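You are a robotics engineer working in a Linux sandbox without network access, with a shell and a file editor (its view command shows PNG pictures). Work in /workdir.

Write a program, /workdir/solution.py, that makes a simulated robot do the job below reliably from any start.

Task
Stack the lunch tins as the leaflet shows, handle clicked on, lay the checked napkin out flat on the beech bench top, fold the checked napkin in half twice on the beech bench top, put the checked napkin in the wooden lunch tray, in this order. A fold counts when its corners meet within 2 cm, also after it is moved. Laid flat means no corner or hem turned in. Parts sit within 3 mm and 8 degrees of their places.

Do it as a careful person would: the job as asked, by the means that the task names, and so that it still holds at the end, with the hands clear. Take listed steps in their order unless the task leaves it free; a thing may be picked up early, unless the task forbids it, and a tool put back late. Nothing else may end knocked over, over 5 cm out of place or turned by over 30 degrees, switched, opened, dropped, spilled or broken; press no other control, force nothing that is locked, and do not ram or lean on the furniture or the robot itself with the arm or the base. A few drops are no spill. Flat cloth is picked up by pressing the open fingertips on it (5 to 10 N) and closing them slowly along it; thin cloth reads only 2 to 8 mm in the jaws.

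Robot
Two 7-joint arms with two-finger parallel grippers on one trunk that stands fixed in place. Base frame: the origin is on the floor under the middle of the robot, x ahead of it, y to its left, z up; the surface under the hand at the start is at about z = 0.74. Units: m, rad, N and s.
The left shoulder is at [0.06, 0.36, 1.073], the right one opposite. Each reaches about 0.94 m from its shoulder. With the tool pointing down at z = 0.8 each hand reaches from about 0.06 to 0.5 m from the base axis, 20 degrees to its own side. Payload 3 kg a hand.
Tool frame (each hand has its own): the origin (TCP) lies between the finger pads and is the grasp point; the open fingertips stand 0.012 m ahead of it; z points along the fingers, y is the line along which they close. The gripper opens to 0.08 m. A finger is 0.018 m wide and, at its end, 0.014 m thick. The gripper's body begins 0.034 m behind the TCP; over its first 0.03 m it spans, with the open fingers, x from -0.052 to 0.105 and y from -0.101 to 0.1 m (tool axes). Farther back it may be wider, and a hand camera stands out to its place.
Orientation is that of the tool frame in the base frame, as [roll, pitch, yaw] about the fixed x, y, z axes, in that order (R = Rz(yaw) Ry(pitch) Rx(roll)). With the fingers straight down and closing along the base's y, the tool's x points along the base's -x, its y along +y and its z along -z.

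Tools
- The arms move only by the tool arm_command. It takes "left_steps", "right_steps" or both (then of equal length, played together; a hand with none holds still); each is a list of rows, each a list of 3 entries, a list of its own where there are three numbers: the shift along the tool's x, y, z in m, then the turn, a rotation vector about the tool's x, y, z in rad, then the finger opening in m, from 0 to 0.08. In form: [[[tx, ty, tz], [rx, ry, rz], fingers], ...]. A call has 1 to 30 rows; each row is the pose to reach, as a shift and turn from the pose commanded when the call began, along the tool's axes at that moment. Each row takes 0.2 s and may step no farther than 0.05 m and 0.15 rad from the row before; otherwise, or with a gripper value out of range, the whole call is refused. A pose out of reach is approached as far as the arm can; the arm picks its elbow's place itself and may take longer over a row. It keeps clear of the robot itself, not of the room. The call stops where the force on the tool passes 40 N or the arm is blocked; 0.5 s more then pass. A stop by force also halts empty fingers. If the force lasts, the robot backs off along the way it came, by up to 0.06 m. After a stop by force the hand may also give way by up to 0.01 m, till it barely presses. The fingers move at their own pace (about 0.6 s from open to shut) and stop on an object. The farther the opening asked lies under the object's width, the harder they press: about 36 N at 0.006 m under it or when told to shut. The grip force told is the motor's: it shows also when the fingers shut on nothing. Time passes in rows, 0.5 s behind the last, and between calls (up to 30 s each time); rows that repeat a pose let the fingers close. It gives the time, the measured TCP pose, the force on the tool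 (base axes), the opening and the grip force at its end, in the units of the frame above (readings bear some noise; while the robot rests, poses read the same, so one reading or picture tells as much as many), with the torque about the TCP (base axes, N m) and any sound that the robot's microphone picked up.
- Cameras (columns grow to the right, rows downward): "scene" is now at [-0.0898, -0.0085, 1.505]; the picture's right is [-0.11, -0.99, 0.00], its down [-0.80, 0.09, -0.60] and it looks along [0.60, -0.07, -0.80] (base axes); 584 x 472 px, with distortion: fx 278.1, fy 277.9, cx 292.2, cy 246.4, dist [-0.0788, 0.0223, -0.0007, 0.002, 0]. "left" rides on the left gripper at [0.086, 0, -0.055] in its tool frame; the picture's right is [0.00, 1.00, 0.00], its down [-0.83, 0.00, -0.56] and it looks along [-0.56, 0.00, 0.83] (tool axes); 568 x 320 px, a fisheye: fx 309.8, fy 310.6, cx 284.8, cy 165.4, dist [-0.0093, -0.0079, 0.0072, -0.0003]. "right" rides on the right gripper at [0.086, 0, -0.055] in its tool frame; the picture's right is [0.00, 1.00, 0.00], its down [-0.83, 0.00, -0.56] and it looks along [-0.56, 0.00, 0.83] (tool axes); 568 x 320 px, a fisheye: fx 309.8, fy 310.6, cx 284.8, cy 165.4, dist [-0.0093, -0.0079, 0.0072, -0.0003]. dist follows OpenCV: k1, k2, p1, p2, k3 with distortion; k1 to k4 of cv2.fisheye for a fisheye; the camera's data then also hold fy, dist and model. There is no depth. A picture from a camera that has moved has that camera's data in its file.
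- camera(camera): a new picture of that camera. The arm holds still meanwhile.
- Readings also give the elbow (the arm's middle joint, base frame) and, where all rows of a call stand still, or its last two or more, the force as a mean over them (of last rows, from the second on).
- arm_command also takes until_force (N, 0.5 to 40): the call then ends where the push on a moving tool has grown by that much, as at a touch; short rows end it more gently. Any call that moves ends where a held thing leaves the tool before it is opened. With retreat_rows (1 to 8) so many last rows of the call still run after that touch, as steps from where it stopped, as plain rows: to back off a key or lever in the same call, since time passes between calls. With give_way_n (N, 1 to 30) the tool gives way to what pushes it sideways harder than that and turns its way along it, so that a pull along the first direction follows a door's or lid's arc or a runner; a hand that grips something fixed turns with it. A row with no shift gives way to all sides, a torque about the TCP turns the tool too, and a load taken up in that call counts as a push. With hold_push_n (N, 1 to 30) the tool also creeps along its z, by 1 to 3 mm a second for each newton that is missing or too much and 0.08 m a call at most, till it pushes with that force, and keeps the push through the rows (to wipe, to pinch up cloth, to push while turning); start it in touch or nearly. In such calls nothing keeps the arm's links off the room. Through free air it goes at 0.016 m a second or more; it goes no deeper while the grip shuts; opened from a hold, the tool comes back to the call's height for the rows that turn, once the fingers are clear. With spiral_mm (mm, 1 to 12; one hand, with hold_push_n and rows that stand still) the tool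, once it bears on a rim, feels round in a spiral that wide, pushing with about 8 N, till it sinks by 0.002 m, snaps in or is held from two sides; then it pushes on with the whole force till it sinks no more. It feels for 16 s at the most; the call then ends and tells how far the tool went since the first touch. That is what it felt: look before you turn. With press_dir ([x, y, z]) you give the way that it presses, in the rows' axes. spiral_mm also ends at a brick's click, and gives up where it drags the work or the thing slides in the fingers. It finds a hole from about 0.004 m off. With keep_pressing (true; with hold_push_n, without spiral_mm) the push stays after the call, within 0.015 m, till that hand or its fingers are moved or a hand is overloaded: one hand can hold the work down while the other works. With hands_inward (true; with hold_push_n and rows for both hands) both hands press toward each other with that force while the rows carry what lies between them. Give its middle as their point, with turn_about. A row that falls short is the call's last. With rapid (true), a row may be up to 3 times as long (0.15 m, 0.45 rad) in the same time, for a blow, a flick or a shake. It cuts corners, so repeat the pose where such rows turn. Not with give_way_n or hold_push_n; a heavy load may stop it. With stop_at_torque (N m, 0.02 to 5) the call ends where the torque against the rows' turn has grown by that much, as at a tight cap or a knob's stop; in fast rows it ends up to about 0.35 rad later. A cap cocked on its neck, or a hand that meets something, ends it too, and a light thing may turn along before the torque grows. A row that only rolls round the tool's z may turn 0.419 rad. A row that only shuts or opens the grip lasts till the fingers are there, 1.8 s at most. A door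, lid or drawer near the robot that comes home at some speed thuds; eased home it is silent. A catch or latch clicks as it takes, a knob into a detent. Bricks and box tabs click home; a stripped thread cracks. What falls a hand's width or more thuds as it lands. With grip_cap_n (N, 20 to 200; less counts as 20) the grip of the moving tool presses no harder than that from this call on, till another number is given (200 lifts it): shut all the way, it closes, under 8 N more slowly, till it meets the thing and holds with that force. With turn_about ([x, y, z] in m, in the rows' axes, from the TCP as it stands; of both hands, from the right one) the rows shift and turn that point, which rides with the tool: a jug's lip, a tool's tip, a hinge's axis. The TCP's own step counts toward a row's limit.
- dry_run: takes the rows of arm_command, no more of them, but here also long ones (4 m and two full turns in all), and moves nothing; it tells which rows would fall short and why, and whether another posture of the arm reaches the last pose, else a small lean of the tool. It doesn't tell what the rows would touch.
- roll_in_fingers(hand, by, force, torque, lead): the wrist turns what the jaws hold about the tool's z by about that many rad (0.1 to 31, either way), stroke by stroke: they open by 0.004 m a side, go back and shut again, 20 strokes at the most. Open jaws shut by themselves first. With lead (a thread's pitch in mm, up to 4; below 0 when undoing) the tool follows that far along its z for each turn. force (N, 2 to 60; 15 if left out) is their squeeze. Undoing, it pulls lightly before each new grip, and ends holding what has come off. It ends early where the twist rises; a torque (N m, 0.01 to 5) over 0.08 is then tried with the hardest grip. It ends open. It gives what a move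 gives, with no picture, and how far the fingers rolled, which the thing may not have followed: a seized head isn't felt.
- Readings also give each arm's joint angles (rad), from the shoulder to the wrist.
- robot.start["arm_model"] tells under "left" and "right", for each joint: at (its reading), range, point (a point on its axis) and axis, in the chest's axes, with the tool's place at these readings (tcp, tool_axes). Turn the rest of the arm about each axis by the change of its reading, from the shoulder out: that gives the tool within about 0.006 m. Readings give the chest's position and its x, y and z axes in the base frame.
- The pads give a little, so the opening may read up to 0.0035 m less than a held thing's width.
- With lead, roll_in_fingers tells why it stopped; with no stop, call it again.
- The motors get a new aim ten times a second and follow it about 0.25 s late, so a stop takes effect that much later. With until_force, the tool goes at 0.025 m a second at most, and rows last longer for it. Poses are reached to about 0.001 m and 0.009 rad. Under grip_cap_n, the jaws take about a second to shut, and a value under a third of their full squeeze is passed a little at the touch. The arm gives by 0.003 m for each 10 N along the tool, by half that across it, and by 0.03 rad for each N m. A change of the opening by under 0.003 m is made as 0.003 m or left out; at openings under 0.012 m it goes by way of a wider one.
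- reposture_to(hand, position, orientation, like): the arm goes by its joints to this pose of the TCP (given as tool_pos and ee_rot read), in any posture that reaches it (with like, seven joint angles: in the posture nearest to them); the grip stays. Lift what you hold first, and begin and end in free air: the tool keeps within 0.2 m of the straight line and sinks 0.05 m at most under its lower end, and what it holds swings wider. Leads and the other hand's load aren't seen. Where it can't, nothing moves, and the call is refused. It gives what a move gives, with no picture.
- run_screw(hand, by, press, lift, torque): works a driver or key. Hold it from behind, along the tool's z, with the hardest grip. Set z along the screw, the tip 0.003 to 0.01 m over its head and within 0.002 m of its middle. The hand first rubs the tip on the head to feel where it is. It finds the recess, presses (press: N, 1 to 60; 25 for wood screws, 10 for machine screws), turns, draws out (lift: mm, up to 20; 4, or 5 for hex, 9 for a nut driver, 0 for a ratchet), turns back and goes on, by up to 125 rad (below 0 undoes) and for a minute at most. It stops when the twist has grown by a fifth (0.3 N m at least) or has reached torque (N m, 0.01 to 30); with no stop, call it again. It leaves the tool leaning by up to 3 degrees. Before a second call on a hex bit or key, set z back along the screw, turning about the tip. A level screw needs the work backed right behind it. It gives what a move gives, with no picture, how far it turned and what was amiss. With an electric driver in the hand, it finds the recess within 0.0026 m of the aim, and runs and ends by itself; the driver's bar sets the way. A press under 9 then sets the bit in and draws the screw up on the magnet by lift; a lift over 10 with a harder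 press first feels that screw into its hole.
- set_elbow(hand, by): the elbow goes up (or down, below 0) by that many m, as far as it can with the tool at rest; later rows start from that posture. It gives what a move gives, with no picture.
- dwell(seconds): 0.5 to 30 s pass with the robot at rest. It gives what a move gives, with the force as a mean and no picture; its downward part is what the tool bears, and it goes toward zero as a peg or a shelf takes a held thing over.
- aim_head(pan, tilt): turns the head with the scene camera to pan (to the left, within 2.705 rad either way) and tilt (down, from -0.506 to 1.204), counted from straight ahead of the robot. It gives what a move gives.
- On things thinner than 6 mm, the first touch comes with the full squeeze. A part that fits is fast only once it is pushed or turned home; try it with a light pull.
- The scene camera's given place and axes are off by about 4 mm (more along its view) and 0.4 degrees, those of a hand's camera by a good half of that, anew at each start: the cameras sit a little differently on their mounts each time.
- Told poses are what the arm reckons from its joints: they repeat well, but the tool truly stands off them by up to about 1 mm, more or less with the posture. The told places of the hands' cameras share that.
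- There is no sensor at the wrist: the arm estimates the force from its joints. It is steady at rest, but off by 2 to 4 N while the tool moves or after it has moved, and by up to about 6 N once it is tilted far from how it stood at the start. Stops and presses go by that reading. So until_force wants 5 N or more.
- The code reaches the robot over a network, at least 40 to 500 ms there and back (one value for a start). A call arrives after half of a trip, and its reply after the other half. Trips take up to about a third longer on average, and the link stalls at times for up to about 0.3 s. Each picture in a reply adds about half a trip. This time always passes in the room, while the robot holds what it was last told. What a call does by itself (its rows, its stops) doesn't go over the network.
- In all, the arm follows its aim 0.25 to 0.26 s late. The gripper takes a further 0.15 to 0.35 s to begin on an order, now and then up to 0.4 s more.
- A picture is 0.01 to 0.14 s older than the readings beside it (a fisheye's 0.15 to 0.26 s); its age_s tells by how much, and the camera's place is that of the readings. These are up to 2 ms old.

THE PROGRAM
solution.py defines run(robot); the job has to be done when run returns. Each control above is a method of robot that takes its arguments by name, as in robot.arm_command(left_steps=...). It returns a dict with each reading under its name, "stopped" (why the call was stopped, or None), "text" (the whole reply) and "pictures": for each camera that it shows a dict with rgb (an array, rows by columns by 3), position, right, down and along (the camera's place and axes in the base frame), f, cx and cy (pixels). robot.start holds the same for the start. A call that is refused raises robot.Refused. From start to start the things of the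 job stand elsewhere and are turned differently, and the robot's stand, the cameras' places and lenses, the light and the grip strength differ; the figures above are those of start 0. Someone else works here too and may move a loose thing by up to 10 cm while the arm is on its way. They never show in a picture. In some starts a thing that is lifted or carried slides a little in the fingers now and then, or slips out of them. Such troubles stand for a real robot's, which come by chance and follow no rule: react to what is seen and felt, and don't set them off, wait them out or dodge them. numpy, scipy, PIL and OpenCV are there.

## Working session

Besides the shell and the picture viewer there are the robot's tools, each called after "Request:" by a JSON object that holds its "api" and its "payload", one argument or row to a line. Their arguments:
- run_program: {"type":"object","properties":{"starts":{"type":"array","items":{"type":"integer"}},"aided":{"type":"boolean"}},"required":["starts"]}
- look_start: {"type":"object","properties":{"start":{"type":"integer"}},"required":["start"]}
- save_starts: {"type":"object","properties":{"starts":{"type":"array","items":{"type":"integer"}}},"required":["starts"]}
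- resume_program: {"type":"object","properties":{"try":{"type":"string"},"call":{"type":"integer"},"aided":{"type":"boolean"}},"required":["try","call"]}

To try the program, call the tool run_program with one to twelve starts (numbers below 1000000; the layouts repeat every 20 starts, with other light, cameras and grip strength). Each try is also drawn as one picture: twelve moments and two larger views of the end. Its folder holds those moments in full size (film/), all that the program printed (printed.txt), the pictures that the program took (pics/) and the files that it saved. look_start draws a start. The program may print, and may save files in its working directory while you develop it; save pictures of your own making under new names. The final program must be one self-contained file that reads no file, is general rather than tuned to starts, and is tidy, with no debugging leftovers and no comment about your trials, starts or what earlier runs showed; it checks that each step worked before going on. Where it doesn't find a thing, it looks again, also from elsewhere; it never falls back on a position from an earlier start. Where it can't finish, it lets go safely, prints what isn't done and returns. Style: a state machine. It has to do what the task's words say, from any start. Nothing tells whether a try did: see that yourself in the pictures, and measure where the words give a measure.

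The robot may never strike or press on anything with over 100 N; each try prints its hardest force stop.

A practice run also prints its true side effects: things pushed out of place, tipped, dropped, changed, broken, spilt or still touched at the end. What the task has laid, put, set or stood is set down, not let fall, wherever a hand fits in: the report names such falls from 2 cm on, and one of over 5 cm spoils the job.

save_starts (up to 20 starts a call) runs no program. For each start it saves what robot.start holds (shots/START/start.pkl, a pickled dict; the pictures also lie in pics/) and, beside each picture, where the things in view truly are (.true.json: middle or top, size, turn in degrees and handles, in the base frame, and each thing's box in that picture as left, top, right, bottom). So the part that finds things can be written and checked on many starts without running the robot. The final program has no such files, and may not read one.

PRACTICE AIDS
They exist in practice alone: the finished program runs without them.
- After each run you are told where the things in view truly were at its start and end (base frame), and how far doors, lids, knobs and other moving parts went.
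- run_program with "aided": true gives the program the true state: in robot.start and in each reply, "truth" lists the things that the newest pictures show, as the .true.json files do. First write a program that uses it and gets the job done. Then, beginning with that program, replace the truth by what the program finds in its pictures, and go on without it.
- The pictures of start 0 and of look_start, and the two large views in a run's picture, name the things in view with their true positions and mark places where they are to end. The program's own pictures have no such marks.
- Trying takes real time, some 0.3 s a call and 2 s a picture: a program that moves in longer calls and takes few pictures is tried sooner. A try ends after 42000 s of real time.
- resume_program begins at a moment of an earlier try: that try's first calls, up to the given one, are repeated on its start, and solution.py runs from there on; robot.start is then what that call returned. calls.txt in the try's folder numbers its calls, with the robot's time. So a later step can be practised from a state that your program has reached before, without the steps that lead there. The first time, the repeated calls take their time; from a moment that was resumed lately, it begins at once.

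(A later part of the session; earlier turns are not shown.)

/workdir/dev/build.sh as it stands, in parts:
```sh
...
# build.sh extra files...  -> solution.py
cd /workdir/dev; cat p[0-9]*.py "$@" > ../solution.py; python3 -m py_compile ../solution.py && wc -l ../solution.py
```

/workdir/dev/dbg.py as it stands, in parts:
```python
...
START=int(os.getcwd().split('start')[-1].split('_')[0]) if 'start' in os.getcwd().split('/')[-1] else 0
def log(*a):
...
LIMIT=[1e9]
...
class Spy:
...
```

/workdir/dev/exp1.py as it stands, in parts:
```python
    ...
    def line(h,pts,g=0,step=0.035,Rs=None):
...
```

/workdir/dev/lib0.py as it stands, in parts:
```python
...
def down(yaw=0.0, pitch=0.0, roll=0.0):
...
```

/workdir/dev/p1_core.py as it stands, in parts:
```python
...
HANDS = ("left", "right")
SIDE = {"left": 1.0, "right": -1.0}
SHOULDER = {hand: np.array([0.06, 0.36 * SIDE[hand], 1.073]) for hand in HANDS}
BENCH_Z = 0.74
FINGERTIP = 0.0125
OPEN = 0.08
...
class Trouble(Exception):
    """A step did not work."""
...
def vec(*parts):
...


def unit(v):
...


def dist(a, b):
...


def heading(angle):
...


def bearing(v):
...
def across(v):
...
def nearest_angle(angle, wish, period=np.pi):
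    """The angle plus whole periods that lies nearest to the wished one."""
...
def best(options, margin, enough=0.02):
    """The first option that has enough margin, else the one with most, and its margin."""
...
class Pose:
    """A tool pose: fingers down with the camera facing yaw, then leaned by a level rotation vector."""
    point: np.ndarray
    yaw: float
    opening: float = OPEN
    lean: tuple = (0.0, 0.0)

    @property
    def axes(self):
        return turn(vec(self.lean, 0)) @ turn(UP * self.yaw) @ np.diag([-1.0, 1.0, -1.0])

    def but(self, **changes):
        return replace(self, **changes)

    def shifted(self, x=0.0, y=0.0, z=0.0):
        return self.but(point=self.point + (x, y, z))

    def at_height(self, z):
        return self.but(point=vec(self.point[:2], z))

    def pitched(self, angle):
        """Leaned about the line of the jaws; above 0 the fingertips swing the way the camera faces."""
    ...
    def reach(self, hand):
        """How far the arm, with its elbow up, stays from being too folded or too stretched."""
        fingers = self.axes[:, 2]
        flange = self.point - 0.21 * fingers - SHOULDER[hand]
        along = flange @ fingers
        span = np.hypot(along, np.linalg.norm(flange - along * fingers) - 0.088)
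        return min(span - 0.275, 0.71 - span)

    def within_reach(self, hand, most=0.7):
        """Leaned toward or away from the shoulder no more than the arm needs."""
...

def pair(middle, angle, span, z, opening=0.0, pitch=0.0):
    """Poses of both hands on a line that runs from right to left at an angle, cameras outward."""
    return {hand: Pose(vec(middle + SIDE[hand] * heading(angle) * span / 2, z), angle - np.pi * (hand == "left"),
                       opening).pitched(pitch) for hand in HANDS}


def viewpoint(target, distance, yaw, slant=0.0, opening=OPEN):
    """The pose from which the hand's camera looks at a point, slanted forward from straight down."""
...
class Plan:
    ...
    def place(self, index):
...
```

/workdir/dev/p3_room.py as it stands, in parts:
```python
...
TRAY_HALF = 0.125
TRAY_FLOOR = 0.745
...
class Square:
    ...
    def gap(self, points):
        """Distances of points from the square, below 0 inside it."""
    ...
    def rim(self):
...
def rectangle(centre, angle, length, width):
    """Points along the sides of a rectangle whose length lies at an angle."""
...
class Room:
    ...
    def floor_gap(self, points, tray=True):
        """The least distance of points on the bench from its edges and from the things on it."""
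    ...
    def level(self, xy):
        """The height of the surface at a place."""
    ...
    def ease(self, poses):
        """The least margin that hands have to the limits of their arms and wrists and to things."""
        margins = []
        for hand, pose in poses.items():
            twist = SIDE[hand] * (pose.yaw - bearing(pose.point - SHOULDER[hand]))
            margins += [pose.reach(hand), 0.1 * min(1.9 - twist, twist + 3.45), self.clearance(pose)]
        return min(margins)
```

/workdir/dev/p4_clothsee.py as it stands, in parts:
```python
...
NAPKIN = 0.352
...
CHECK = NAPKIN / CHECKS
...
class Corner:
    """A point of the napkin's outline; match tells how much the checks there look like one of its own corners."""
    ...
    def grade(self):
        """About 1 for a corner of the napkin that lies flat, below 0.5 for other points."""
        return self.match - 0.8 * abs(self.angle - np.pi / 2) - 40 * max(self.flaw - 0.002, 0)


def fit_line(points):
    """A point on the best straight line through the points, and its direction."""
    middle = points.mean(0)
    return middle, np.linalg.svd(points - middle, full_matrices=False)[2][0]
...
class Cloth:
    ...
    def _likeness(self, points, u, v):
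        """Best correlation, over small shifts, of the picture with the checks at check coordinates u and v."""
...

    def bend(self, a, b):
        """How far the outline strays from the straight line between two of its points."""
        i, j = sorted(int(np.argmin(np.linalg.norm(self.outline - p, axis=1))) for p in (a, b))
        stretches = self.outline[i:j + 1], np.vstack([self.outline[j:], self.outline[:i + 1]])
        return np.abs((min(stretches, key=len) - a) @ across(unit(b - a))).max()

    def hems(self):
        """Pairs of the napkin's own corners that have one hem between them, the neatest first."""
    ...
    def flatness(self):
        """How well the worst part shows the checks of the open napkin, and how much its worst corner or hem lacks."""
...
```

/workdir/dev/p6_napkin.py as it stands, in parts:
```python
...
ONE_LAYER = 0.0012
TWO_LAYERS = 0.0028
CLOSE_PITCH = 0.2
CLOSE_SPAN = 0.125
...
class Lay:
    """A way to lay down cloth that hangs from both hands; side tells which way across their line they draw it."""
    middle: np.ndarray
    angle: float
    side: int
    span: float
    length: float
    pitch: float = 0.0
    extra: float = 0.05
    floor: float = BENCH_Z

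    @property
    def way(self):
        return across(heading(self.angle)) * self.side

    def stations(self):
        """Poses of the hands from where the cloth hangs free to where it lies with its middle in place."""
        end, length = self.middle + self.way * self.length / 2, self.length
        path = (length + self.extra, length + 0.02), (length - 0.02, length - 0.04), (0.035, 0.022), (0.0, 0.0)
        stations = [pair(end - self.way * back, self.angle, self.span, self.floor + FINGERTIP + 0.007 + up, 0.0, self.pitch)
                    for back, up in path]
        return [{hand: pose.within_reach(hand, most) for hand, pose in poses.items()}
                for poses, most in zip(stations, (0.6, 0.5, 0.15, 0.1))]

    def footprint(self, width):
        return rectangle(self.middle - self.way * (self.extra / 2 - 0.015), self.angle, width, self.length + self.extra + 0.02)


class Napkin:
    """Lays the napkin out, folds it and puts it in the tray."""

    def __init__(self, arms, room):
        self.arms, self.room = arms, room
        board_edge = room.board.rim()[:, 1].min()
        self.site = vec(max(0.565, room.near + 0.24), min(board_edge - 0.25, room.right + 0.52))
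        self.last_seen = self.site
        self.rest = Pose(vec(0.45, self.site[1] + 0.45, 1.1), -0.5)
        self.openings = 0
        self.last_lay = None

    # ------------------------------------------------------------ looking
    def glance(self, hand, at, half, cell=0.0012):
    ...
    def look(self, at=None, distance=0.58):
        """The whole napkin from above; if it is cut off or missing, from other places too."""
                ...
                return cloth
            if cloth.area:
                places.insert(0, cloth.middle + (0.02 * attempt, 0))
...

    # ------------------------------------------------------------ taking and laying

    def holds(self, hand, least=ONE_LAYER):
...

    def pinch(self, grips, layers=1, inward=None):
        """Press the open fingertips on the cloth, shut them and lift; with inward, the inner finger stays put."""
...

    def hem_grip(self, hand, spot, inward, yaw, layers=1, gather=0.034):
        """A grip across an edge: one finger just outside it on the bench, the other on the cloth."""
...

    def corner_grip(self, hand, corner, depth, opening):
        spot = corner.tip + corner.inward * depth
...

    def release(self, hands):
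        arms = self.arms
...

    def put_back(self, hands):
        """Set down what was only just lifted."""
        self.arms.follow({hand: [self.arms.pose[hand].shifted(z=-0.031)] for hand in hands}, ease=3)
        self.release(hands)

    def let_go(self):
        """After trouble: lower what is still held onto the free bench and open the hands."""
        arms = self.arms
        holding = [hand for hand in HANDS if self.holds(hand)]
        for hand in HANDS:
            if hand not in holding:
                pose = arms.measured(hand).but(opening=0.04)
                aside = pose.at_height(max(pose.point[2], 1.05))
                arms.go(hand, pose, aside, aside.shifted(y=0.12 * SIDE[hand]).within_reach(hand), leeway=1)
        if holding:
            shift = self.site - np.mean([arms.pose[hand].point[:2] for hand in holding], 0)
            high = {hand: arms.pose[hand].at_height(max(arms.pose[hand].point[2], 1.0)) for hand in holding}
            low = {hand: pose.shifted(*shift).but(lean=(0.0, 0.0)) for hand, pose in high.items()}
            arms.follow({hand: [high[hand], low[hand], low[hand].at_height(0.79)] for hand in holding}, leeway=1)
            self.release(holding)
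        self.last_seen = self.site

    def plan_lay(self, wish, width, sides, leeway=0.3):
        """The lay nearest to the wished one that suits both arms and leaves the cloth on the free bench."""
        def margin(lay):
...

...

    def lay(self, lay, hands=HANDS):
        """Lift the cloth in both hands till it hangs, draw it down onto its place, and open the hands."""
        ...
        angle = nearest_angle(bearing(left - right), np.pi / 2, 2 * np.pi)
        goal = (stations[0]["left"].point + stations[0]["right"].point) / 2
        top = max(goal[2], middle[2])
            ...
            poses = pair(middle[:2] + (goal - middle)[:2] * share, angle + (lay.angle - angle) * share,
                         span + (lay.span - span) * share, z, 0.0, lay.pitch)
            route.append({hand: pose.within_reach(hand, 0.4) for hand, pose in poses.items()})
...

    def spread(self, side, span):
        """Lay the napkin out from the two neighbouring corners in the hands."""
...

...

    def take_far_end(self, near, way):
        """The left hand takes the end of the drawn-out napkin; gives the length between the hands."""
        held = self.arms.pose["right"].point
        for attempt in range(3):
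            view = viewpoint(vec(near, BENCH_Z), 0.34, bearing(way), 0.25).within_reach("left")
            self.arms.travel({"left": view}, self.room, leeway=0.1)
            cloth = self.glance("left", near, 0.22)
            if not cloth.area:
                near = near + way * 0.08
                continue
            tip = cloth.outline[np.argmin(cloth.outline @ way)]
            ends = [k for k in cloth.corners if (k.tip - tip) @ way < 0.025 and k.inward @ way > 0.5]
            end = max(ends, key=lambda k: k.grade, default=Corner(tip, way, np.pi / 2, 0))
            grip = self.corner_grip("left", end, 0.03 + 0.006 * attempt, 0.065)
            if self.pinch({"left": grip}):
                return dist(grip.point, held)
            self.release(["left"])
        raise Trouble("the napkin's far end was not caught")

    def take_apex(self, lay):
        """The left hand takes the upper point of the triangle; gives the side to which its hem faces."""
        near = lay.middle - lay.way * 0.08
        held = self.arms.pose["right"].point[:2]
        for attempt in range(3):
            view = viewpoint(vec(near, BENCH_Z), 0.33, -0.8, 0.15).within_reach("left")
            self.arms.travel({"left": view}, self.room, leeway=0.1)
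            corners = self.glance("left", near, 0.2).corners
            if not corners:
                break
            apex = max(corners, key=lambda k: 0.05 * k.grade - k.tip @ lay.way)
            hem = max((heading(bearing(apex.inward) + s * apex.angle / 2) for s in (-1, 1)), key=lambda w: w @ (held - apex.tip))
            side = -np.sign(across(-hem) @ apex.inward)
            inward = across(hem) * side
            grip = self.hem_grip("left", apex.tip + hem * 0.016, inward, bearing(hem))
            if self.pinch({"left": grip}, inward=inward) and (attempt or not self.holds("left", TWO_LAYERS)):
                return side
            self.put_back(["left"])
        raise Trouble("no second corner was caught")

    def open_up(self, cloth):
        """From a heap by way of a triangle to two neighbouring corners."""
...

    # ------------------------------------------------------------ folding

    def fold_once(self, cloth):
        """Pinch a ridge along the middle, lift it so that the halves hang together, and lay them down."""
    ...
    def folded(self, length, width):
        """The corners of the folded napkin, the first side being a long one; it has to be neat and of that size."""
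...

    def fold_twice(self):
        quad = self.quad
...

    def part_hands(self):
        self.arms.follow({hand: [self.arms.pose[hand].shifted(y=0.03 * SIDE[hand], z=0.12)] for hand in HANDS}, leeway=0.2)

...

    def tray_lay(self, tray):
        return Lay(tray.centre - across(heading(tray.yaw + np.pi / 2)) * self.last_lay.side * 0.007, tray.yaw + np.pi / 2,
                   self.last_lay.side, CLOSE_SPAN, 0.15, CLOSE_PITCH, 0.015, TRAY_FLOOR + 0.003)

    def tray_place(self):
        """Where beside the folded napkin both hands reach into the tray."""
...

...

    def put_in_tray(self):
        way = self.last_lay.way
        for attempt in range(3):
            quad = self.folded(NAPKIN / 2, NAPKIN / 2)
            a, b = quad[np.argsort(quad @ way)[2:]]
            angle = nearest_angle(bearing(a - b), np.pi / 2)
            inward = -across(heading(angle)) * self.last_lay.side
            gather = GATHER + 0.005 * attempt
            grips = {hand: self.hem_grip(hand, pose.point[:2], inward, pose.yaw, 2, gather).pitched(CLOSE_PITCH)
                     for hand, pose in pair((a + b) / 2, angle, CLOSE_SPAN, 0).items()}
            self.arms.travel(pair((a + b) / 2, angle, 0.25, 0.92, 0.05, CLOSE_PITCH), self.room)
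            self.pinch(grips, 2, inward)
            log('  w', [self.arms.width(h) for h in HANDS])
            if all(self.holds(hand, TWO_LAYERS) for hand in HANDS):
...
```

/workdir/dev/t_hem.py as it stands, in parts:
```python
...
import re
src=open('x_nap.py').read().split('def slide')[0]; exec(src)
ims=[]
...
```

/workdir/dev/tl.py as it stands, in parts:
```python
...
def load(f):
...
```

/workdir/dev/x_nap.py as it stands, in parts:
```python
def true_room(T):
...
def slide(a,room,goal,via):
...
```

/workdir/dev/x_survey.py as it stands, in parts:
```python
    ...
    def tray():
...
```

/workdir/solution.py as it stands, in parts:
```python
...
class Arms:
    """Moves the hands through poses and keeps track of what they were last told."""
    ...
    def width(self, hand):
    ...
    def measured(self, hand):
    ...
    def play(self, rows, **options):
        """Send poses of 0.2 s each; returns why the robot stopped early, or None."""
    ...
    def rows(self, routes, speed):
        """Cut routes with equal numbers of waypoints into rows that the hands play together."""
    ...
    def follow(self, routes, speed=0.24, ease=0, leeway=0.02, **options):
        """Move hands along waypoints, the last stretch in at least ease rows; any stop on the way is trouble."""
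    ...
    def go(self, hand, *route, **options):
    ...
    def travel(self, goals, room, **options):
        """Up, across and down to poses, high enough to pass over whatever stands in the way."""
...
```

```bash
cd /workdir/dev && cp p6_napkin.py old_p6_v1.py && python - <<'E'
import re
p=open('p1_core.py').read()
p=p.replace('''    def but(self, **changes):''','''    @property
    def flange(self):
        return self.point - 0.21 * self.axes[:, 2]

    def but(self, **changes):''')
p=p.replace('''        fingers = self.axes[:, 2]
        flange = self.point - 0.21 * fingers - SHOULDER[hand]
''','''        fingers, flange = self.axes[:, 2], self.flange - SHOULDER[hand]
''')
p=p.replace('''def pair(middle, angle, span, z, opening=0.0, pitch=0.0):
    """Poses of both hands on a line that runs from right to left at an angle, cameras outward."""
    return {hand: Pose(vec(middle + SIDE[hand] * heading(angle) * span / 2, z), angle - np.pi * (hand == "left"),
                       opening).pitched(pitch) for hand in HANDS}
''','''def pair(middle, angle, span, z, opening=0.0, pitch=0.0, twist=0.0):
    """Poses of both hands on a line that runs from right to left at an angle, cameras outward; twist turns the right."""
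    left, right = (Pose(vec(middle + SIDE[hand] * heading(angle) * span / 2, z), angle - np.pi * (hand == "left"),
                        opening).pitched(pitch) for hand in HANDS)
    return {"left": left, "right": right.but(yaw=angle + twist)}


def arm_gap(poses):
    """How far, seen from above, each wrist stays from the other forearm."""
    gaps = []
    for hand, other in (HANDS, HANDS[::-1]):
        arm, wrist = ((poses[h].flange - SHOULDER[other])[:2] for h in (other, hand))
        gaps.append(dist(wrist, unit(arm) * np.clip(wrist @ unit(arm), 0, np.linalg.norm(arm) - 0.088)))
    return min(gaps) - 0.165
''')
open('p1_core.py','w').write(p)
p=open('p3_room.py').read()
p=p.replace('''        margins = []
        for hand, pose''','''        margins = [arm_gap(poses)] if len(poses) == 2 else []
        for hand, pose''').replace("to the limits of their arms and wrists and to things","to the limits of their arms and wrists, to things and to each other")
open('p3_room.py','w').write(p)
p=open('p4_clothsee.py').read()
p=p.replace('''        return self.match - 0.8 * abs(self.angle - np.pi / 2) - 40 * max(self.flaw - 0.002, 0)
''','''        return self.match - 0.8 * abs(self.angle - np.pi / 2) - 40 * max(self.flaw - 0.002, 0)

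    def hem(self, side):
        """The direction of the hem that leaves the corner to the left (1) or right (-1) of its middle line."""
        return heading(bearing(self.inward) + side * self.angle / 2)
''')
p=p.replace('''    def bend(self, a, b):''','''    def lies_flat_along(self, corner, side):
        """How well the checks show in the strip along one hem of a corner."""
        u, v = np.mgrid[0.25:3.5:0.5, 0.25:2:0.5].reshape(2, -1)
        way = corner.hem(side)
        return self._likeness(corner.tip + CHECK * (np.outer(u, way) - side * np.outer(v, across(way))), u, v).max()

    def bend(self, a, b):''')
open('p4_clothsee.py','w').write(p)

p=open('p6_napkin.py').read()
def swap(start,end,new):
    global p
    i=p.index(start); j=p.index(end,i) if end else len(p)
    p=p[:i]+new+p[j:]
p=p.replace('''    floor: float = BENCH_Z
''','''    floor: float = BENCH_Z
    twist: float = 0.0
''')
swap('    def stations(self):','    def footprint','''    def path(self):
        """How far behind its last place and how high the held edge is on its way down."""
        return (self.length + self.extra, self.length + 0.02), (self.length - 0.02, self.length - 0.04), (0.035, 0.022), (0, 0)

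    def stations(self):
        """Poses of the hands from where the cloth hangs free to where it lies with its middle in place."""
        end = self.middle + self.way * self.length / 2
        return [{hand: pose.within_reach(hand, min(0.1 + 2.5 * up, 0.6)) for hand, pose in pair(
            end - self.way * back, self.angle, self.span, self.floor + FINGERTIP + 0.007 + up, 0.0, self.pitch, self.twist).items()}
            for back, up in self.path()]

''')
p=p.replace('''class Napkin:''','''class Drape(Lay):
    """A lay that draws the lower half out backward and then lays the held half over it."""

    def path(self):
        return ((-0.075, 0.335), (0.0, 0.275), (0.15, 0.125), (0.23, 0.08), (0.17, 0.12), (0.11, 0.12), (0.05, 0.07),
                (0.02, 0.022), (0, 0))

    def footprint(self, width):
        return rectangle(self.middle + self.way * 0.03, self.angle, width, self.length + 0.1)


class Napkin:''')
p=p.replace('''        self.last_lay = None
''','''        self.spine = self.quad = None
''')
p=p.replace('''    # ------------------------------------------------------------ taking and laying
''','''    def close_look(self, hand, corner):
        """A corner as the hand that hovers over it sees it."""
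        corners = self.glance(hand, corner.tip, 0.12, 0.0008).corners
        found = min((k for k in corners if dist(k.tip, corner.tip) < 0.03), key=lambda k: dist(k.tip, corner.tip), default=corner)
        log('    refine', hand, (found.tip - corner.tip) * 1000, found.grade)
        return found

    # ------------------------------------------------------------ taking and laying
''')
swap('    def hem_grip(self','    def corner_grip','''    def hem_grip(self, hand, spot, inward, yaw, layers=1, gather=0.033):
        """A grip across an edge: one finger just outside it on the bench, the other on the cloth."""
        opening = gather + 0.011
        roll = -0.0012 * layers / (opening + 0.009) * across(inward)
        return Pose(vec(spot + inward * (gather - opening / 2), self.room.level(spot) + FINGERTIP),
                    nearest_angle(yaw, -SIDE[hand] * 1.2, 2 * np.pi), opening, roll)

    def tip_grip(self, hand, corner, side):
        """A grip across one hem of a corner, and the way in which it closes."""
        hem = corner.hem(side)
        return self.hem_grip(hand, corner.tip + hem * 0.016, -side * across(hem), bearing(hem)), -side * across(hem)

    def edge_grips(self, left, right, layers=1, gather=0.033):
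        """Grips of both hands across the edge between two corners, the way they close, and the side the edge faces."""
        edge, length = unit(right.tip - left.tip), dist(right.tip, left.tip)
        side = np.sign(across(edge) @ (left.inward + right.inward))
        span, pitch = (length - 0.032, 0.0) if length > 0.25 else (CLOSE_SPAN, CLOSE_PITCH)
        spots = pair((left.tip + right.tip) / 2, bearing(-edge), span, 0)
        return {hand: self.hem_grip(hand, spot.point[:2], across(edge) * side, spot.yaw, layers, gather).pitched(pitch)
                for hand, spot in spots.items()}, across(edge) * side, side

    def take_edge(self, left, right, layers=1, gather=0.033):
        """Both hands take an edge after a close look at its ends; gives the side it faces, or 0 if they missed."""
        grips = self.edge_grips(left, right, layers, gather)[0]
        apart = 0.05 * (dist(left.tip, right.tip) < 0.25)
        self.arms.travel({hand: grip.shifted(*-apart * heading(grip.yaw), 0.12) for hand, grip in grips.items()}, self.room)
        grips, inward, side = self.edge_grips(self.close_look("left", left), self.close_look("right", right), layers, gather)
        self.pinch(grips, layers, inward)
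        log('  w', [self.arms.width(h) for h in HANDS])
        if all(self.holds(hand, ONE_LAYER if layers == 1 else TWO_LAYERS) for hand in HANDS):
            return side
        self.put_back(HANDS)
        return 0

''')
swap('    def release(self','    def put_back','''    def release(self, hands, stroke=(0.0, 0.0)):
        """Open the hands and lift them, after a stroke that smooths the edge they held."""
        arms = self.arms
        arms.play({hand: [arms.pose[hand].but(opening=0.03)] * 2 for hand in hands})
        arms.follow({hand: [arms.pose[hand].shifted(*stroke, z) for z in (0.0, 0.03, 0.09)] for hand in hands},
                    speed=0.16 if any(stroke) else 0.24, leeway=0.2)

''')
swap('    def let_go(self','    def plan_lay','''    def let_go(self):
        """After trouble: lower what is still held onto the free bench and open the hands."""
        arms = self.arms
        holding = [hand for hand in HANDS if self.holds(hand)]
        for hand in HANDS:
            if hand not in holding:
                pose = arms.measured(hand).but(opening=0.04)
                aside = Pose(vec(0.45, self.site[1] + 0.45 * SIDE[hand], 1.1), -0.5 * SIDE[hand])
                arms.go(hand, pose, pose.at_height(max(pose.point[2], 1.0)), aside, leeway=1)
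        if holding:
            shift = self.site - np.mean([arms.pose[hand].point[:2] for hand in holding], 0)
            high = {hand: arms.pose[hand].at_height(max(arms.pose[hand].point[2], 1.0)) for hand in holding}
            low = {hand: pose.shifted(*shift) for hand, pose in high.items()}
            arms.follow({hand: [high[hand], low[hand], low[hand].at_height(0.79).but(lean=(0.0, 0.0))] for hand in holding},
                        leeway=1)
            self.release(holding)
        self.last_seen = self.site

''')
p=p.replace("def lay(self, lay, hands=HANDS):","def lay(self, lay, hands=HANDS, stroke=0.0):")
p=p.replace("span + (lay.span - span) * share, z, 0.0, lay.pitch)","span + (lay.span - span) * share, z, 0.0, lay.pitch, twist + (lay.twist - twist) * share)")
p=p.replace('''        goal = (stations[0]["left"].point''','''        twist = arms.pose["right"].yaw - angle
        goal = (stations[0]["left"].point''')
p=p.replace('''        self.release(hands)
        self.last_lay, self.last_seen = lay, lay.middle
''','''        self.release(hands, lay.way * stroke)
        self.last_seen = lay.middle
''')
swap('    def spread(self','    def take_far_end','''    def spread(self, side, span, twist=0.0):
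        """Lay the napkin out from the two neighbouring corners in the hands."""
        angle = np.pi / 2 + np.clip(-0.1 - self.site[1], 0, 0.2)
        wish = Lay(self.site, angle, side, span, 0.32, extra=0.06, twist=twist)
        self.lay(self.plan_lay(wish, NAPKIN, [side]), stroke=STROKE)

    # ------------------------------------------------------------ laying it flat

    def take_first_corner(self, cloth):
        """The right hand takes a corner, or else any part; gives how its yaw differs from the corner's middle line."""
        room = self.room

        def suits(grip):
            return (room.ease({"right": grip}) > -0.01 and grip.point[0] > room.near + 0.03
                    and abs(room.tray.gap(grip.point[:2])) > 0.055)

        corners = [k for k in cloth.corners if suits(self.corner_grip("right", k, 0.02, 0.05))]
        corners.sort(key=lambda k: 2 * (k.tip[1] - cloth.middle[1]) - k.grade)
        choice = max(self.openings - 1, 0) % (len(corners) + 1)
        self.openings += 1
        if choice == len(corners):
            grip = Pose(vec(cloth.middle, 0), 0.7 * self.openings % 2, 0.06)
            return 0.0 if self.pinch({"right": grip}, layers=2) else None
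        corner = corners[choice]
        self.arms.travel({"right": self.corner_grip("right", corner, 0.0, OPEN).shifted(z=0.15)}, room)
        corner, close = self.close_look("right", corner), self.glance("right", corner.tip, 0.12, 0.0008)
        log('    strips', [close.lies_flat_along(corner, -s) for s in (-1, 1)])
        for side in sorted((-1, 1), key=lambda s: -close.lies_flat_along(corner, -s)):
            grip, inward = self.tip_grip("right", corner, side)
            if corner.grade > 0.3 and suits(grip):
                if self.pinch({"right": grip}, inward=inward):
                    return side * np.pi / 4
                self.put_back(["right"])
                break
        return 0.0 if self.pinch({"right": self.corner_grip("right", corner, 0.03, 0.06)}, layers=2) else None

    def draw_out(self, twist):
        """Let the napkin hang from the right hand and draw it along the bench, so that its far corner comes last."""
        arms = self.arms
        start, end = vec(max(0.42, self.room.near + 0.11), self.site[1] + 0.17), self.site + (0.08, -0.33)
        way = unit(end - start)
        path = [Pose(vec(start + way * along, BENCH_Z + up), bearing(-way) + twist, 0.0).within_reach("right")
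                for along, up in ((0.08, 0.45), (0.0, 0.51), (0.07, 0.41), (0.25, 0.35), (0.46, 0.17), (0.53, 0.13))]
        arms.go("right", arms.pose["right"].shifted(z=0.12), *path, leeway=0.05)
        if not self.holds("right"):
            raise Trouble("the napkin slipped")
        return start + way * 0.14, way

''')
swap('    def take_far_end','    # ------------------------------------------------------------ folding','''    def take_far_end(self, near, way):
        """The left hand takes the end of the drawn-out napkin; gives the length between the hands."""
        held = self.arms.pose["right"]
        for attempt in range(3):
            view = viewpoint(vec(near, BENCH_Z), 0.34, bearing(way), 0.45).within_reach("left")
            self.arms.travel({"left": view}, self.room, leeway=0.1)
            cloth = self.glance("left", near, 0.22)
            if not cloth.area:
                break
            tip = cloth.outline[np.argmin(cloth.outline @ way)]
            ends = [k for k in cloth.corners if (k.tip - tip) @ way < 0.025 and k.inward @ way > 0.5]
            end = max(ends, key=lambda k: k.grade, default=Corner(tip, way, np.pi / 2, 0))
            grip = self.corner_grip("left", end, 0.03 + 0.006 * attempt, 0.065)
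            if dist(grip.point, held.point) < 0.29 or self.room.ease({"left": grip, "right": held}) < -0.01:
                break
            if self.pinch({"left": grip}):
                return dist(grip.point, held.point)
            self.release(["left"])
        raise Trouble("the napkin's far end was not caught")

    def take_apex(self, lay):
        """The left hand takes the upper point of the triangle; gives the side to which its hem faces."""
        near = lay.middle - lay.way * 0.1
        held = self.arms.pose["right"]
        for attempt in range(3):
            view = viewpoint(vec(near, BENCH_Z), 0.3, bearing(held.point[:2] - near), 0.55).within_reach("left")
            self.arms.travel({"left": view}, self.room, leeway=0.1)
            corners = self.glance("left", near, 0.2).corners
            if not corners:
                break
            apex = max(corners, key=lambda k: 0.05 * k.grade - k.tip @ lay.way)
            side = max((-1, 1), key=lambda s: apex.hem(s) @ (held.point[:2] - apex.tip))
            grip, inward = self.tip_grip("left", apex, side)
            grip, ease = best([grip, grip.pitched(CLOSE_PITCH)], lambda g: self.room.ease({"left": g, "right": held}))
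            log('    apex ease', ease)
            if ease < -0.01:
                break
            if self.pinch({"left": grip}, inward=inward) and (attempt or not self.holds("left", TWO_LAYERS)):
                return -side
            self.put_back(["left"])
        raise Trouble("no second corner was caught")

    def open_up(self, cloth):
        """From a heap by way of a triangle to two neighbouring corners."""
        twist = self.take_first_corner(cloth)
        if twist is None:
            raise Trouble("the napkin was not caught")
        span = min(self.take_far_end(*self.draw_out(twist)) + 0.01, 0.43)
        wish = Lay(self.site - (0.01, 0), np.radians(80), -1, span, 0.235, CLOSE_PITCH, twist=twist)
        lay = self.plan_lay(wish, span - 0.05, [-1], 0.1)
        self.lay(lay, ["left"])
        side = self.take_apex(lay)
        self.spread(side, 0.31, twist - side * np.pi / 4 if twist else 0.0)

    def lay_again(self, cloth):
        """Lay the napkin anew from its neatest hem; tells whether one was within reach."""
        def margin(ends):
            grips = self.edge_grips(*ends)[0]
            left, right = (grips[hand].point[:2] for hand in HANDS)
            return min(self.room.ease(grips), left[1] - right[1] + 0.1, self.room.floor_gap(np.array([left, right])) - 0.02)

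        for hem in cloth.hems():
            ends, ease = best((hem, hem[::-1]), margin, 1)
            if ease > -0.008:
                side = self.take_edge(*ends)
                if side:
                    self.spread(side, 0.316)
                return True
        return False

    def flatten(self):
        relays = 0
        for _ in range(9):
            cloth = self.look()
            match, lack = cloth.flatness()
            log('flat?', cloth.area / NAPKIN ** 2, match, lack, len(cloth.hems()))
            if match > 0.5 and lack < 0.014 and cloth.area > 0.95 * NAPKIN ** 2:
                return cloth
            if cloth.area > 0.62 * NAPKIN ** 2 and relays < 4 and self.lay_again(cloth):
                relays += 1
            else:
                relays = 0
                self.open_up(cloth)
        raise Trouble("the napkin does not lie flat")

''')
swap('    def fold_twice(self','    def part_hands','''    def edge_toward(self, way):
        """The left and right corner of the folded napkin's edge that faces a way."""
        quad = self.quad
        ends = sorted(np.argsort(quad @ way)[2:], key=lambda k: -quad[k, 1])
        return [Corner(quad[k], unit(unit(quad[k - 1] - quad[k]) + unit(quad[k - 3] - quad[k])), np.pi / 2, 0) for k in ends]

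    def fold_twice(self):
        """Lift the strip by its near end, draw its lower half out on the bench and lay the upper half over it."""
        along = unit(self.quad[1] + self.quad[2] - self.quad[0] - self.quad[3])
        for attempt in range(3):
            if self.take_edge(*self.edge_toward(-along * np.sign(along[0])), 2):
                break
            self.part_hands()
            self.folded(NAPKIN, NAPKIN / 2)
        else:
            raise Trouble("the napkin's end was not caught")
        lay = self.plan_lay(Drape(self.site + (0, 0.15), np.radians(85), 1, CLOSE_SPAN, 0.14, CLOSE_PITCH), NAPKIN / 2, [1], 0.2)
        self.lay(lay, stroke=STROKE)
        self.spine = -lay.way
        self.part_hands()
        self.folded(NAPKIN / 2, NAPKIN / 2)

''')
swap('    def tray_lay(self','    def tray_place','''    def tray_lay(self, tray):
        return Lay(tray.centre + heading(tray.yaw) * 0.007, tray.yaw + np.pi / 2, 1, CLOSE_SPAN, 0.15, CLOSE_PITCH, 0.015,
                   TRAY_FLOOR + 0.003)

''')
swap('    def put_in_tray',None,'''    def put_in_tray(self):
        for attempt in range(3):
            self.folded(NAPKIN / 2, NAPKIN / 2)
            if self.take_edge(*self.edge_toward(self.spine * ENDS), 2, 0.036 + 0.005 * attempt):
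                break
            self.part_hands()
        else:
            raise Trouble("not all layers were caught")
        self.lay(self.tray_lay(self.room.tray))
        self.part_hands()
        if self.room.tray.gap(self.folded(NAPKIN / 2, NAPKIN / 2)).max() > 0:
            raise Trouble("the napkin is not inside the tray")
''')
open('p6_napkin.py','w').write(p)

p=open('x_nap.py').read()
i=p.index('GATHER=')
p=p[:i]+'''STROKE=0.04*(START%2==0)
RIDGE=START%4==3
ENDS=-1 if START%4==2 or START%8==1 else 1
class Trial(Napkin):
    def lay(s,lay,hands=HANDS,stroke=0.0):
        if not isinstance(lay,Drape): return Napkin.lay(s,lay,hands,stroke)
        a=s.arms; follow=a.follow; st=lay.stations(); log('drape',lay.middle,lay.way)
        def spy(routes,**k):
            if len(routes['left'])==len(st)-1 and k.get('ease'):
                follow({h:r[:5] for h,r in routes.items()},leeway=0.03); a.look('left'); a.look('right'); log('   hands',[a.pose[h].point for h in HANDS])
                follow({h:r[5:] for h,r in routes.items()},**k); a.look('right'); log('   hands',[a.pose[h].point for h in HANDS])
            else: follow(routes,**k)
        a.follow=spy
        try: Napkin.lay(s,lay,hands,stroke)
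        finally: a.follow=follow
    def fold_twice(s):
        if not RIDGE: return Napkin.fold_twice(s)
        a=s.arms; quad=s.quad; along=quad[1]+quad[2]-quad[0]-quad[3]; angle=nearest_angle(bearing(across(along)),1.3)
        a.travel(pair(quad.mean(0),angle,0.25,0.92,0.08,CLOSE_PITCH),s.room)
        grips=pair(quad.mean(0),angle,CLOSE_SPAN,BENCH_Z+FINGERTIP+0.0057,0.08,CLOSE_PITCH)
        a.follow({h:[g.shifted(z=0.085),g.shifted(z=0.03),g.shifted(z=0.011),g] for h,g in grips.items()},ease=3)
        a.play({h:[g]*5+[g.but(opening=0.08*(1-k/10)) for k in range(1,9)]+[g.but(opening=0)]*5 for h,g in grips.items()},hold_push_n=14,grip_cap_n=25)
        a.play(a.rows({h:[a.pose[h].but(opening=0.0).shifted(z=z) for z in (0.015,0.04)] for h in HANDS},0.13))
        log('  ridge w',[a.width(h) for h in HANDS])
        lay=s.plan_lay(Lay(s.site+(0,0.15),np.radians(85),1,CLOSE_SPAN,0.155,CLOSE_PITCH),NAPKIN/2,[1],0.2); s.lay(lay); s.spine=lay.way
        s.part_hands(); s.folded(NAPKIN/2,NAPKIN/2)
def run(robot):
    LIMIT[0]=290
    try: run1(robot)
    except Quit: pass
def run1(robot):
    robot=Spy(robot); a=Arms(robot); room=true_room(robot.truth); N=Trial(a,room); home=room.tray
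    park=Square(vec(room.near+0.185,room.right+0.135),0.0,TRAY_HALF)
    a.go('left',N.rest); slide(a,room,park,[]); robot.cloth=1; log('site',N.site,'stroke',STROKE,'ridge',RIDGE,'ends',ENDS)
    for n in range(4):
        try:
            if a.reading['t']>220: break
            c=N.flatten(); log('FLAT'); N.fold_once(c); log('FOLD1')
            try: N.fold_twice(); log('FOLD2')
            except Trouble as e:
                if 'neat' not in str(e): raise
                log('FOLD2 not neat'); break
            g=N.tray_place(); log('tray',g.centre); slide(a,room,g,[replace(g,centre=vec(park.centre[0],g.centre[1]))])
            N.put_in_tray(); log('IN')
            slide(a,room,home,[replace(g,centre=vec(home.centre[0],g.centre[1]))]); N.look(home.centre,0.35); print('done'); return
        except Trouble as e:
            log('TROUBLE',str(e)[:100],[l[:150] for l in a.reading['text'].split('\\n') if 'reach' in l])
            try: N.let_go()
            except Trouble as e: log('TROUBLE2',str(e)[:100]); break
            if room.tray is not park: break
    print('not done')
'''
open('x_nap.py','w').write(p)
E
cat > t_plan.py <<'E'
import sys,json,glob,time; sys.path.insert(0,'/workdir')
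from solution import *
import solution
for s in range(20):
    T={x['name']:x for x in json.load(open(glob.glob('/workdir/shots/%d/pics/*scene.true.json'%s)[0]))['things']}
    room=true_room(T); room.tray=Square(vec(room.near+0.185,room.right+0.135),0.0,TRAY_HALF); N=Napkin(None,room); t0=time.time()
    out=[]
    def show(l,w): out.append('(%d,%d,%d,%+d g%d e%d)'%(*(l.middle-N.site)*1000,np.degrees(l.angle),l.side,room.floor_gap(l.footprint(w))*1000,min(room.ease(p) for p in l.stations())*1000))
    ang=np.pi/2+np.clip(-0.1-N.site[1],0,0.2)
    l=N.plan_lay(Lay(N.site-(0.01,0),np.radians(80),-1,0.42,0.235,0.2,twist=-.78),0.37,[-1],0.1); show(l,0.37)
    g,_=N.tip_grip('left',Corner(l.middle-l.way*0.12,l.way,np.pi/2,0),-1); out.append('apex%d'%(1000*room.ease({'left':g,'right':l.stations()[-1]['right']})))
    for sd,tw in ((1,-1.57),(-1,0)): show(N.plan_lay(Lay(N.site,ang,sd,0.316,0.32,extra=0.06,twist=tw),NAPKIN,[sd]),NAPKIN)
    show(N.plan_lay(Lay(N.site,np.radians(160),1,0.3,0.165),NAPKIN,[1,-1],0.2),NAPKIN)
    l=N.plan_lay(Drape(N.site+(0,0.15),np.radians(85),1,CLOSE_SPAN,0.14,CLOSE_PITCH),NAPKIN/2,[1],0.2); show(l,NAPKIN/2)
    N.quad=rectangle(l.middle+l.way*0.018,l.angle,0.176,0.176)[::6]; g=N.tray_place()
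    out.append('tray %s g%d/%d e%d'%(np.round(g.centre,2),room.floor_gap(g.rim(),False)*1000,g.gap(N.quad).min()*1000,min(room.ease(p) for p in N.tray_lay(g).stations())*1000))
    out.append('sp%d'%(1000*room.ease(N.edge_grips(*N.edge_toward(-l.way))[0])))
    print(s,*out,'%.0fs'%(time.time()-t0))
E
./build.sh dbg.py x_nap.py && python t_plan.py
```

```text
1102 ../solution.py
0 (-10,60,85,-1 g63 e10) apex10 (0,0,93,+1 g66 e12) (0,0,93,-1 g70 e21) (0,0,148,+1 g76 e11) (-20,130,85,+1 g88 e18) tray [ 0.47 -0.29] g37/37 e16 sp90 1s
1 (-50,0,74,-1 g23 e14) apex14 (0,0,90,+1 g81 e13) (0,0,90,-1 g62 e21) (0,0,148,+1 g73 e30) (0,150,85,+1 g46 e20) tray [ 0.47 -0.22] g59/47 e17 sp83 0s
2 (-10,0,74,-1 g23 e10) apex14 (0,0,96,+1 g36 e10) (20,-19,96,-1 g26 e13) (0,60,148,+1 g33 e14) (0,130,79,+1 g74 e10) tray [ 0.47 -0.34] g10/47 e13 sp69 1s
3 (-50,0,74,-1 g23 e14) apex14 (0,0,90,+1 g64 e13) (0,0,90,-1 g62 e10) (0,0,148,+1 g73 e30) (0,150,90,+1 g36 e19) tray [ 0.47 -0.21] g59/35 e17 sp89 0s
4 (-50,0,74,-1 g23 e13) apex14 (0,0,96,+1 g63 e14) (0,0,96,-1 g46 e21) (0,60,148,+1 g34 e15) (0,150,79,+1 g30 e18) tray [ 0.47 -0.32] g59/41 e11 sp86 1s
5 (-50,0,74,-1 g23 e13) apex14 (0,0,93,+1 g72 e12) (0,0,93,-1 g54 e21) (0,0,148,+1 g73 e11) (0,150,79,+1 g33 e19) tray [ 0.47 -0.27] g59/41 e15 sp81 0s
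6 (-50,0,74,-1 g23 e13) apex14 (0,0,90,+1 g84 e18) (0,0,90,-1 g64 e21) (0,0,154,+1 g74 e13) (0,150,85,+1 g52 e29) tray [ 0.47 -0.17] g59/47 e17 sp77 0s
7 (-50,0,74,-1 g23 e13) apex14 (0,0,96,+1 g63 e14) (0,0,96,-1 g46 e21) (0,60,148,+1 g37 e15) (0,150,85,+1 g51 e14) tray [ 0.47 -0.32] g59/47 e10 sp91 1s
8 (-10,0,74,-1 g23 e11) apex14 (0,0,96,+1 g36 e10) (20,0,96,-1 g26 e14) (0,60,148,+1 g33 e14) (0,150,79,+1 g68 e10) tray [ 0.47 -0.32] g10/47 e11 sp85 1s
9 (-10,0,74,-1 g23 e11) apex14 (0,0,96,+1 g36 e10) (20,0,96,-1 g26 e14) (0,60,148,+1 g31 e14) (20,109,85,+1 g68 e13) tray [ 0.47 -0.36] g10/50 e10 sp76 1s
10 (-50,60,85,-1 g60 e12) apex14 (0,0,90,+1 g43 e13) (0,0,90,-1 g59 e20) (0,0,148,+1 g85 e19) (-20,130,79,+1 g74 e10) tray [ 0.54 -0.24] g8/35 e27 sp67 1s
11 (-70,-40,82,-1 g30 e7) apex7 (0,-19,93,+1 g35 e11) (-60,-19,93,-1 g44 e11) (0,0,148,+1 g76 e11) (-80,90,85,+1 g92 e10) tray [ 0.47 -0.33] g15/35 e12 sp65 3s
12 (-10,0,74,-1 g23 e14) apex14 (0,0,93,+1 g43 e10) (20,0,93,-1 g34 e18) (0,0,148,+1 g33 e10) (0,130,85,+1 g82 e26) tray [ 0.47 -0.29] g10/50 e16 sp89 0s
13 (-90,40,74,-1 g33 e10) apex15 (0,0,93,+1 g43 e12) (0,0,93,-1 g60 e20) (0,0,148,+1 g76 e11) (-40,130,85,+1 g114 e15) tray [ 0.47 -0.29] g37/34 e16 sp76 1s
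14 (-50,0,74,-1 g23 e14) apex14 (0,0,90,+1 g81 e13) (0,0,90,-1 g62 e21) (0,0,148,+1 g73 e30) (0,150,79,+1 g30 e18) tray [ 0.47 -0.22] g59/41 e16 sp76 0s
15 (-10,60,85,-1 g61 e10) apex10 (0,0,90,+1 g72 e18) (0,0,90,-1 g84 e21) (0,0,154,+1 g87 e13) (0,150,79,+1 g53 e18) tray [ 0.47 -0.17] g48/41 e16 sp70 1s
16 (-10,0,74,-1 g23 e11) apex14 (0,0,96,+1 g36 e10) (20,0,96,-1 g26 e14) (0,60,148,+1 g33 e14) (20,130,85,+1 g68 e13) tray [ 0.47 -0.34] g10/50 e13 sp86 1s
17 (-10,0,74,-1 g23 e14) apex14 (0,0,93,+1 g43 e10) (20,0,93,-1 g34 e18) (0,0,148,+1 g33 e10) (0,109,85,+1 g82 e13) tray [ 0.47 -0.31] g10/50 e18 sp91 0s
18 (-10,60,85,-1 g44 e10) apex10 (0,0,99,+1 g56 e13) (0,0,99,-1 g51 e14) (-80,80,148,+1 g34 e4) (0,150,79,+1 g45 e15) tray [ 0.47 -0.37] g48/41 e10 sp84 3s
19 (-50,0,74,-1 g23 e14) apex14 (0,0,90,+1 g81 e13) (0,0,90,-1 g62 e21) (0,0,148,+1 g73 e30) (0,130,85,+1 g66 e13) tray [ 0.47 -0.24] g59/47 e15 sp85 0s
```

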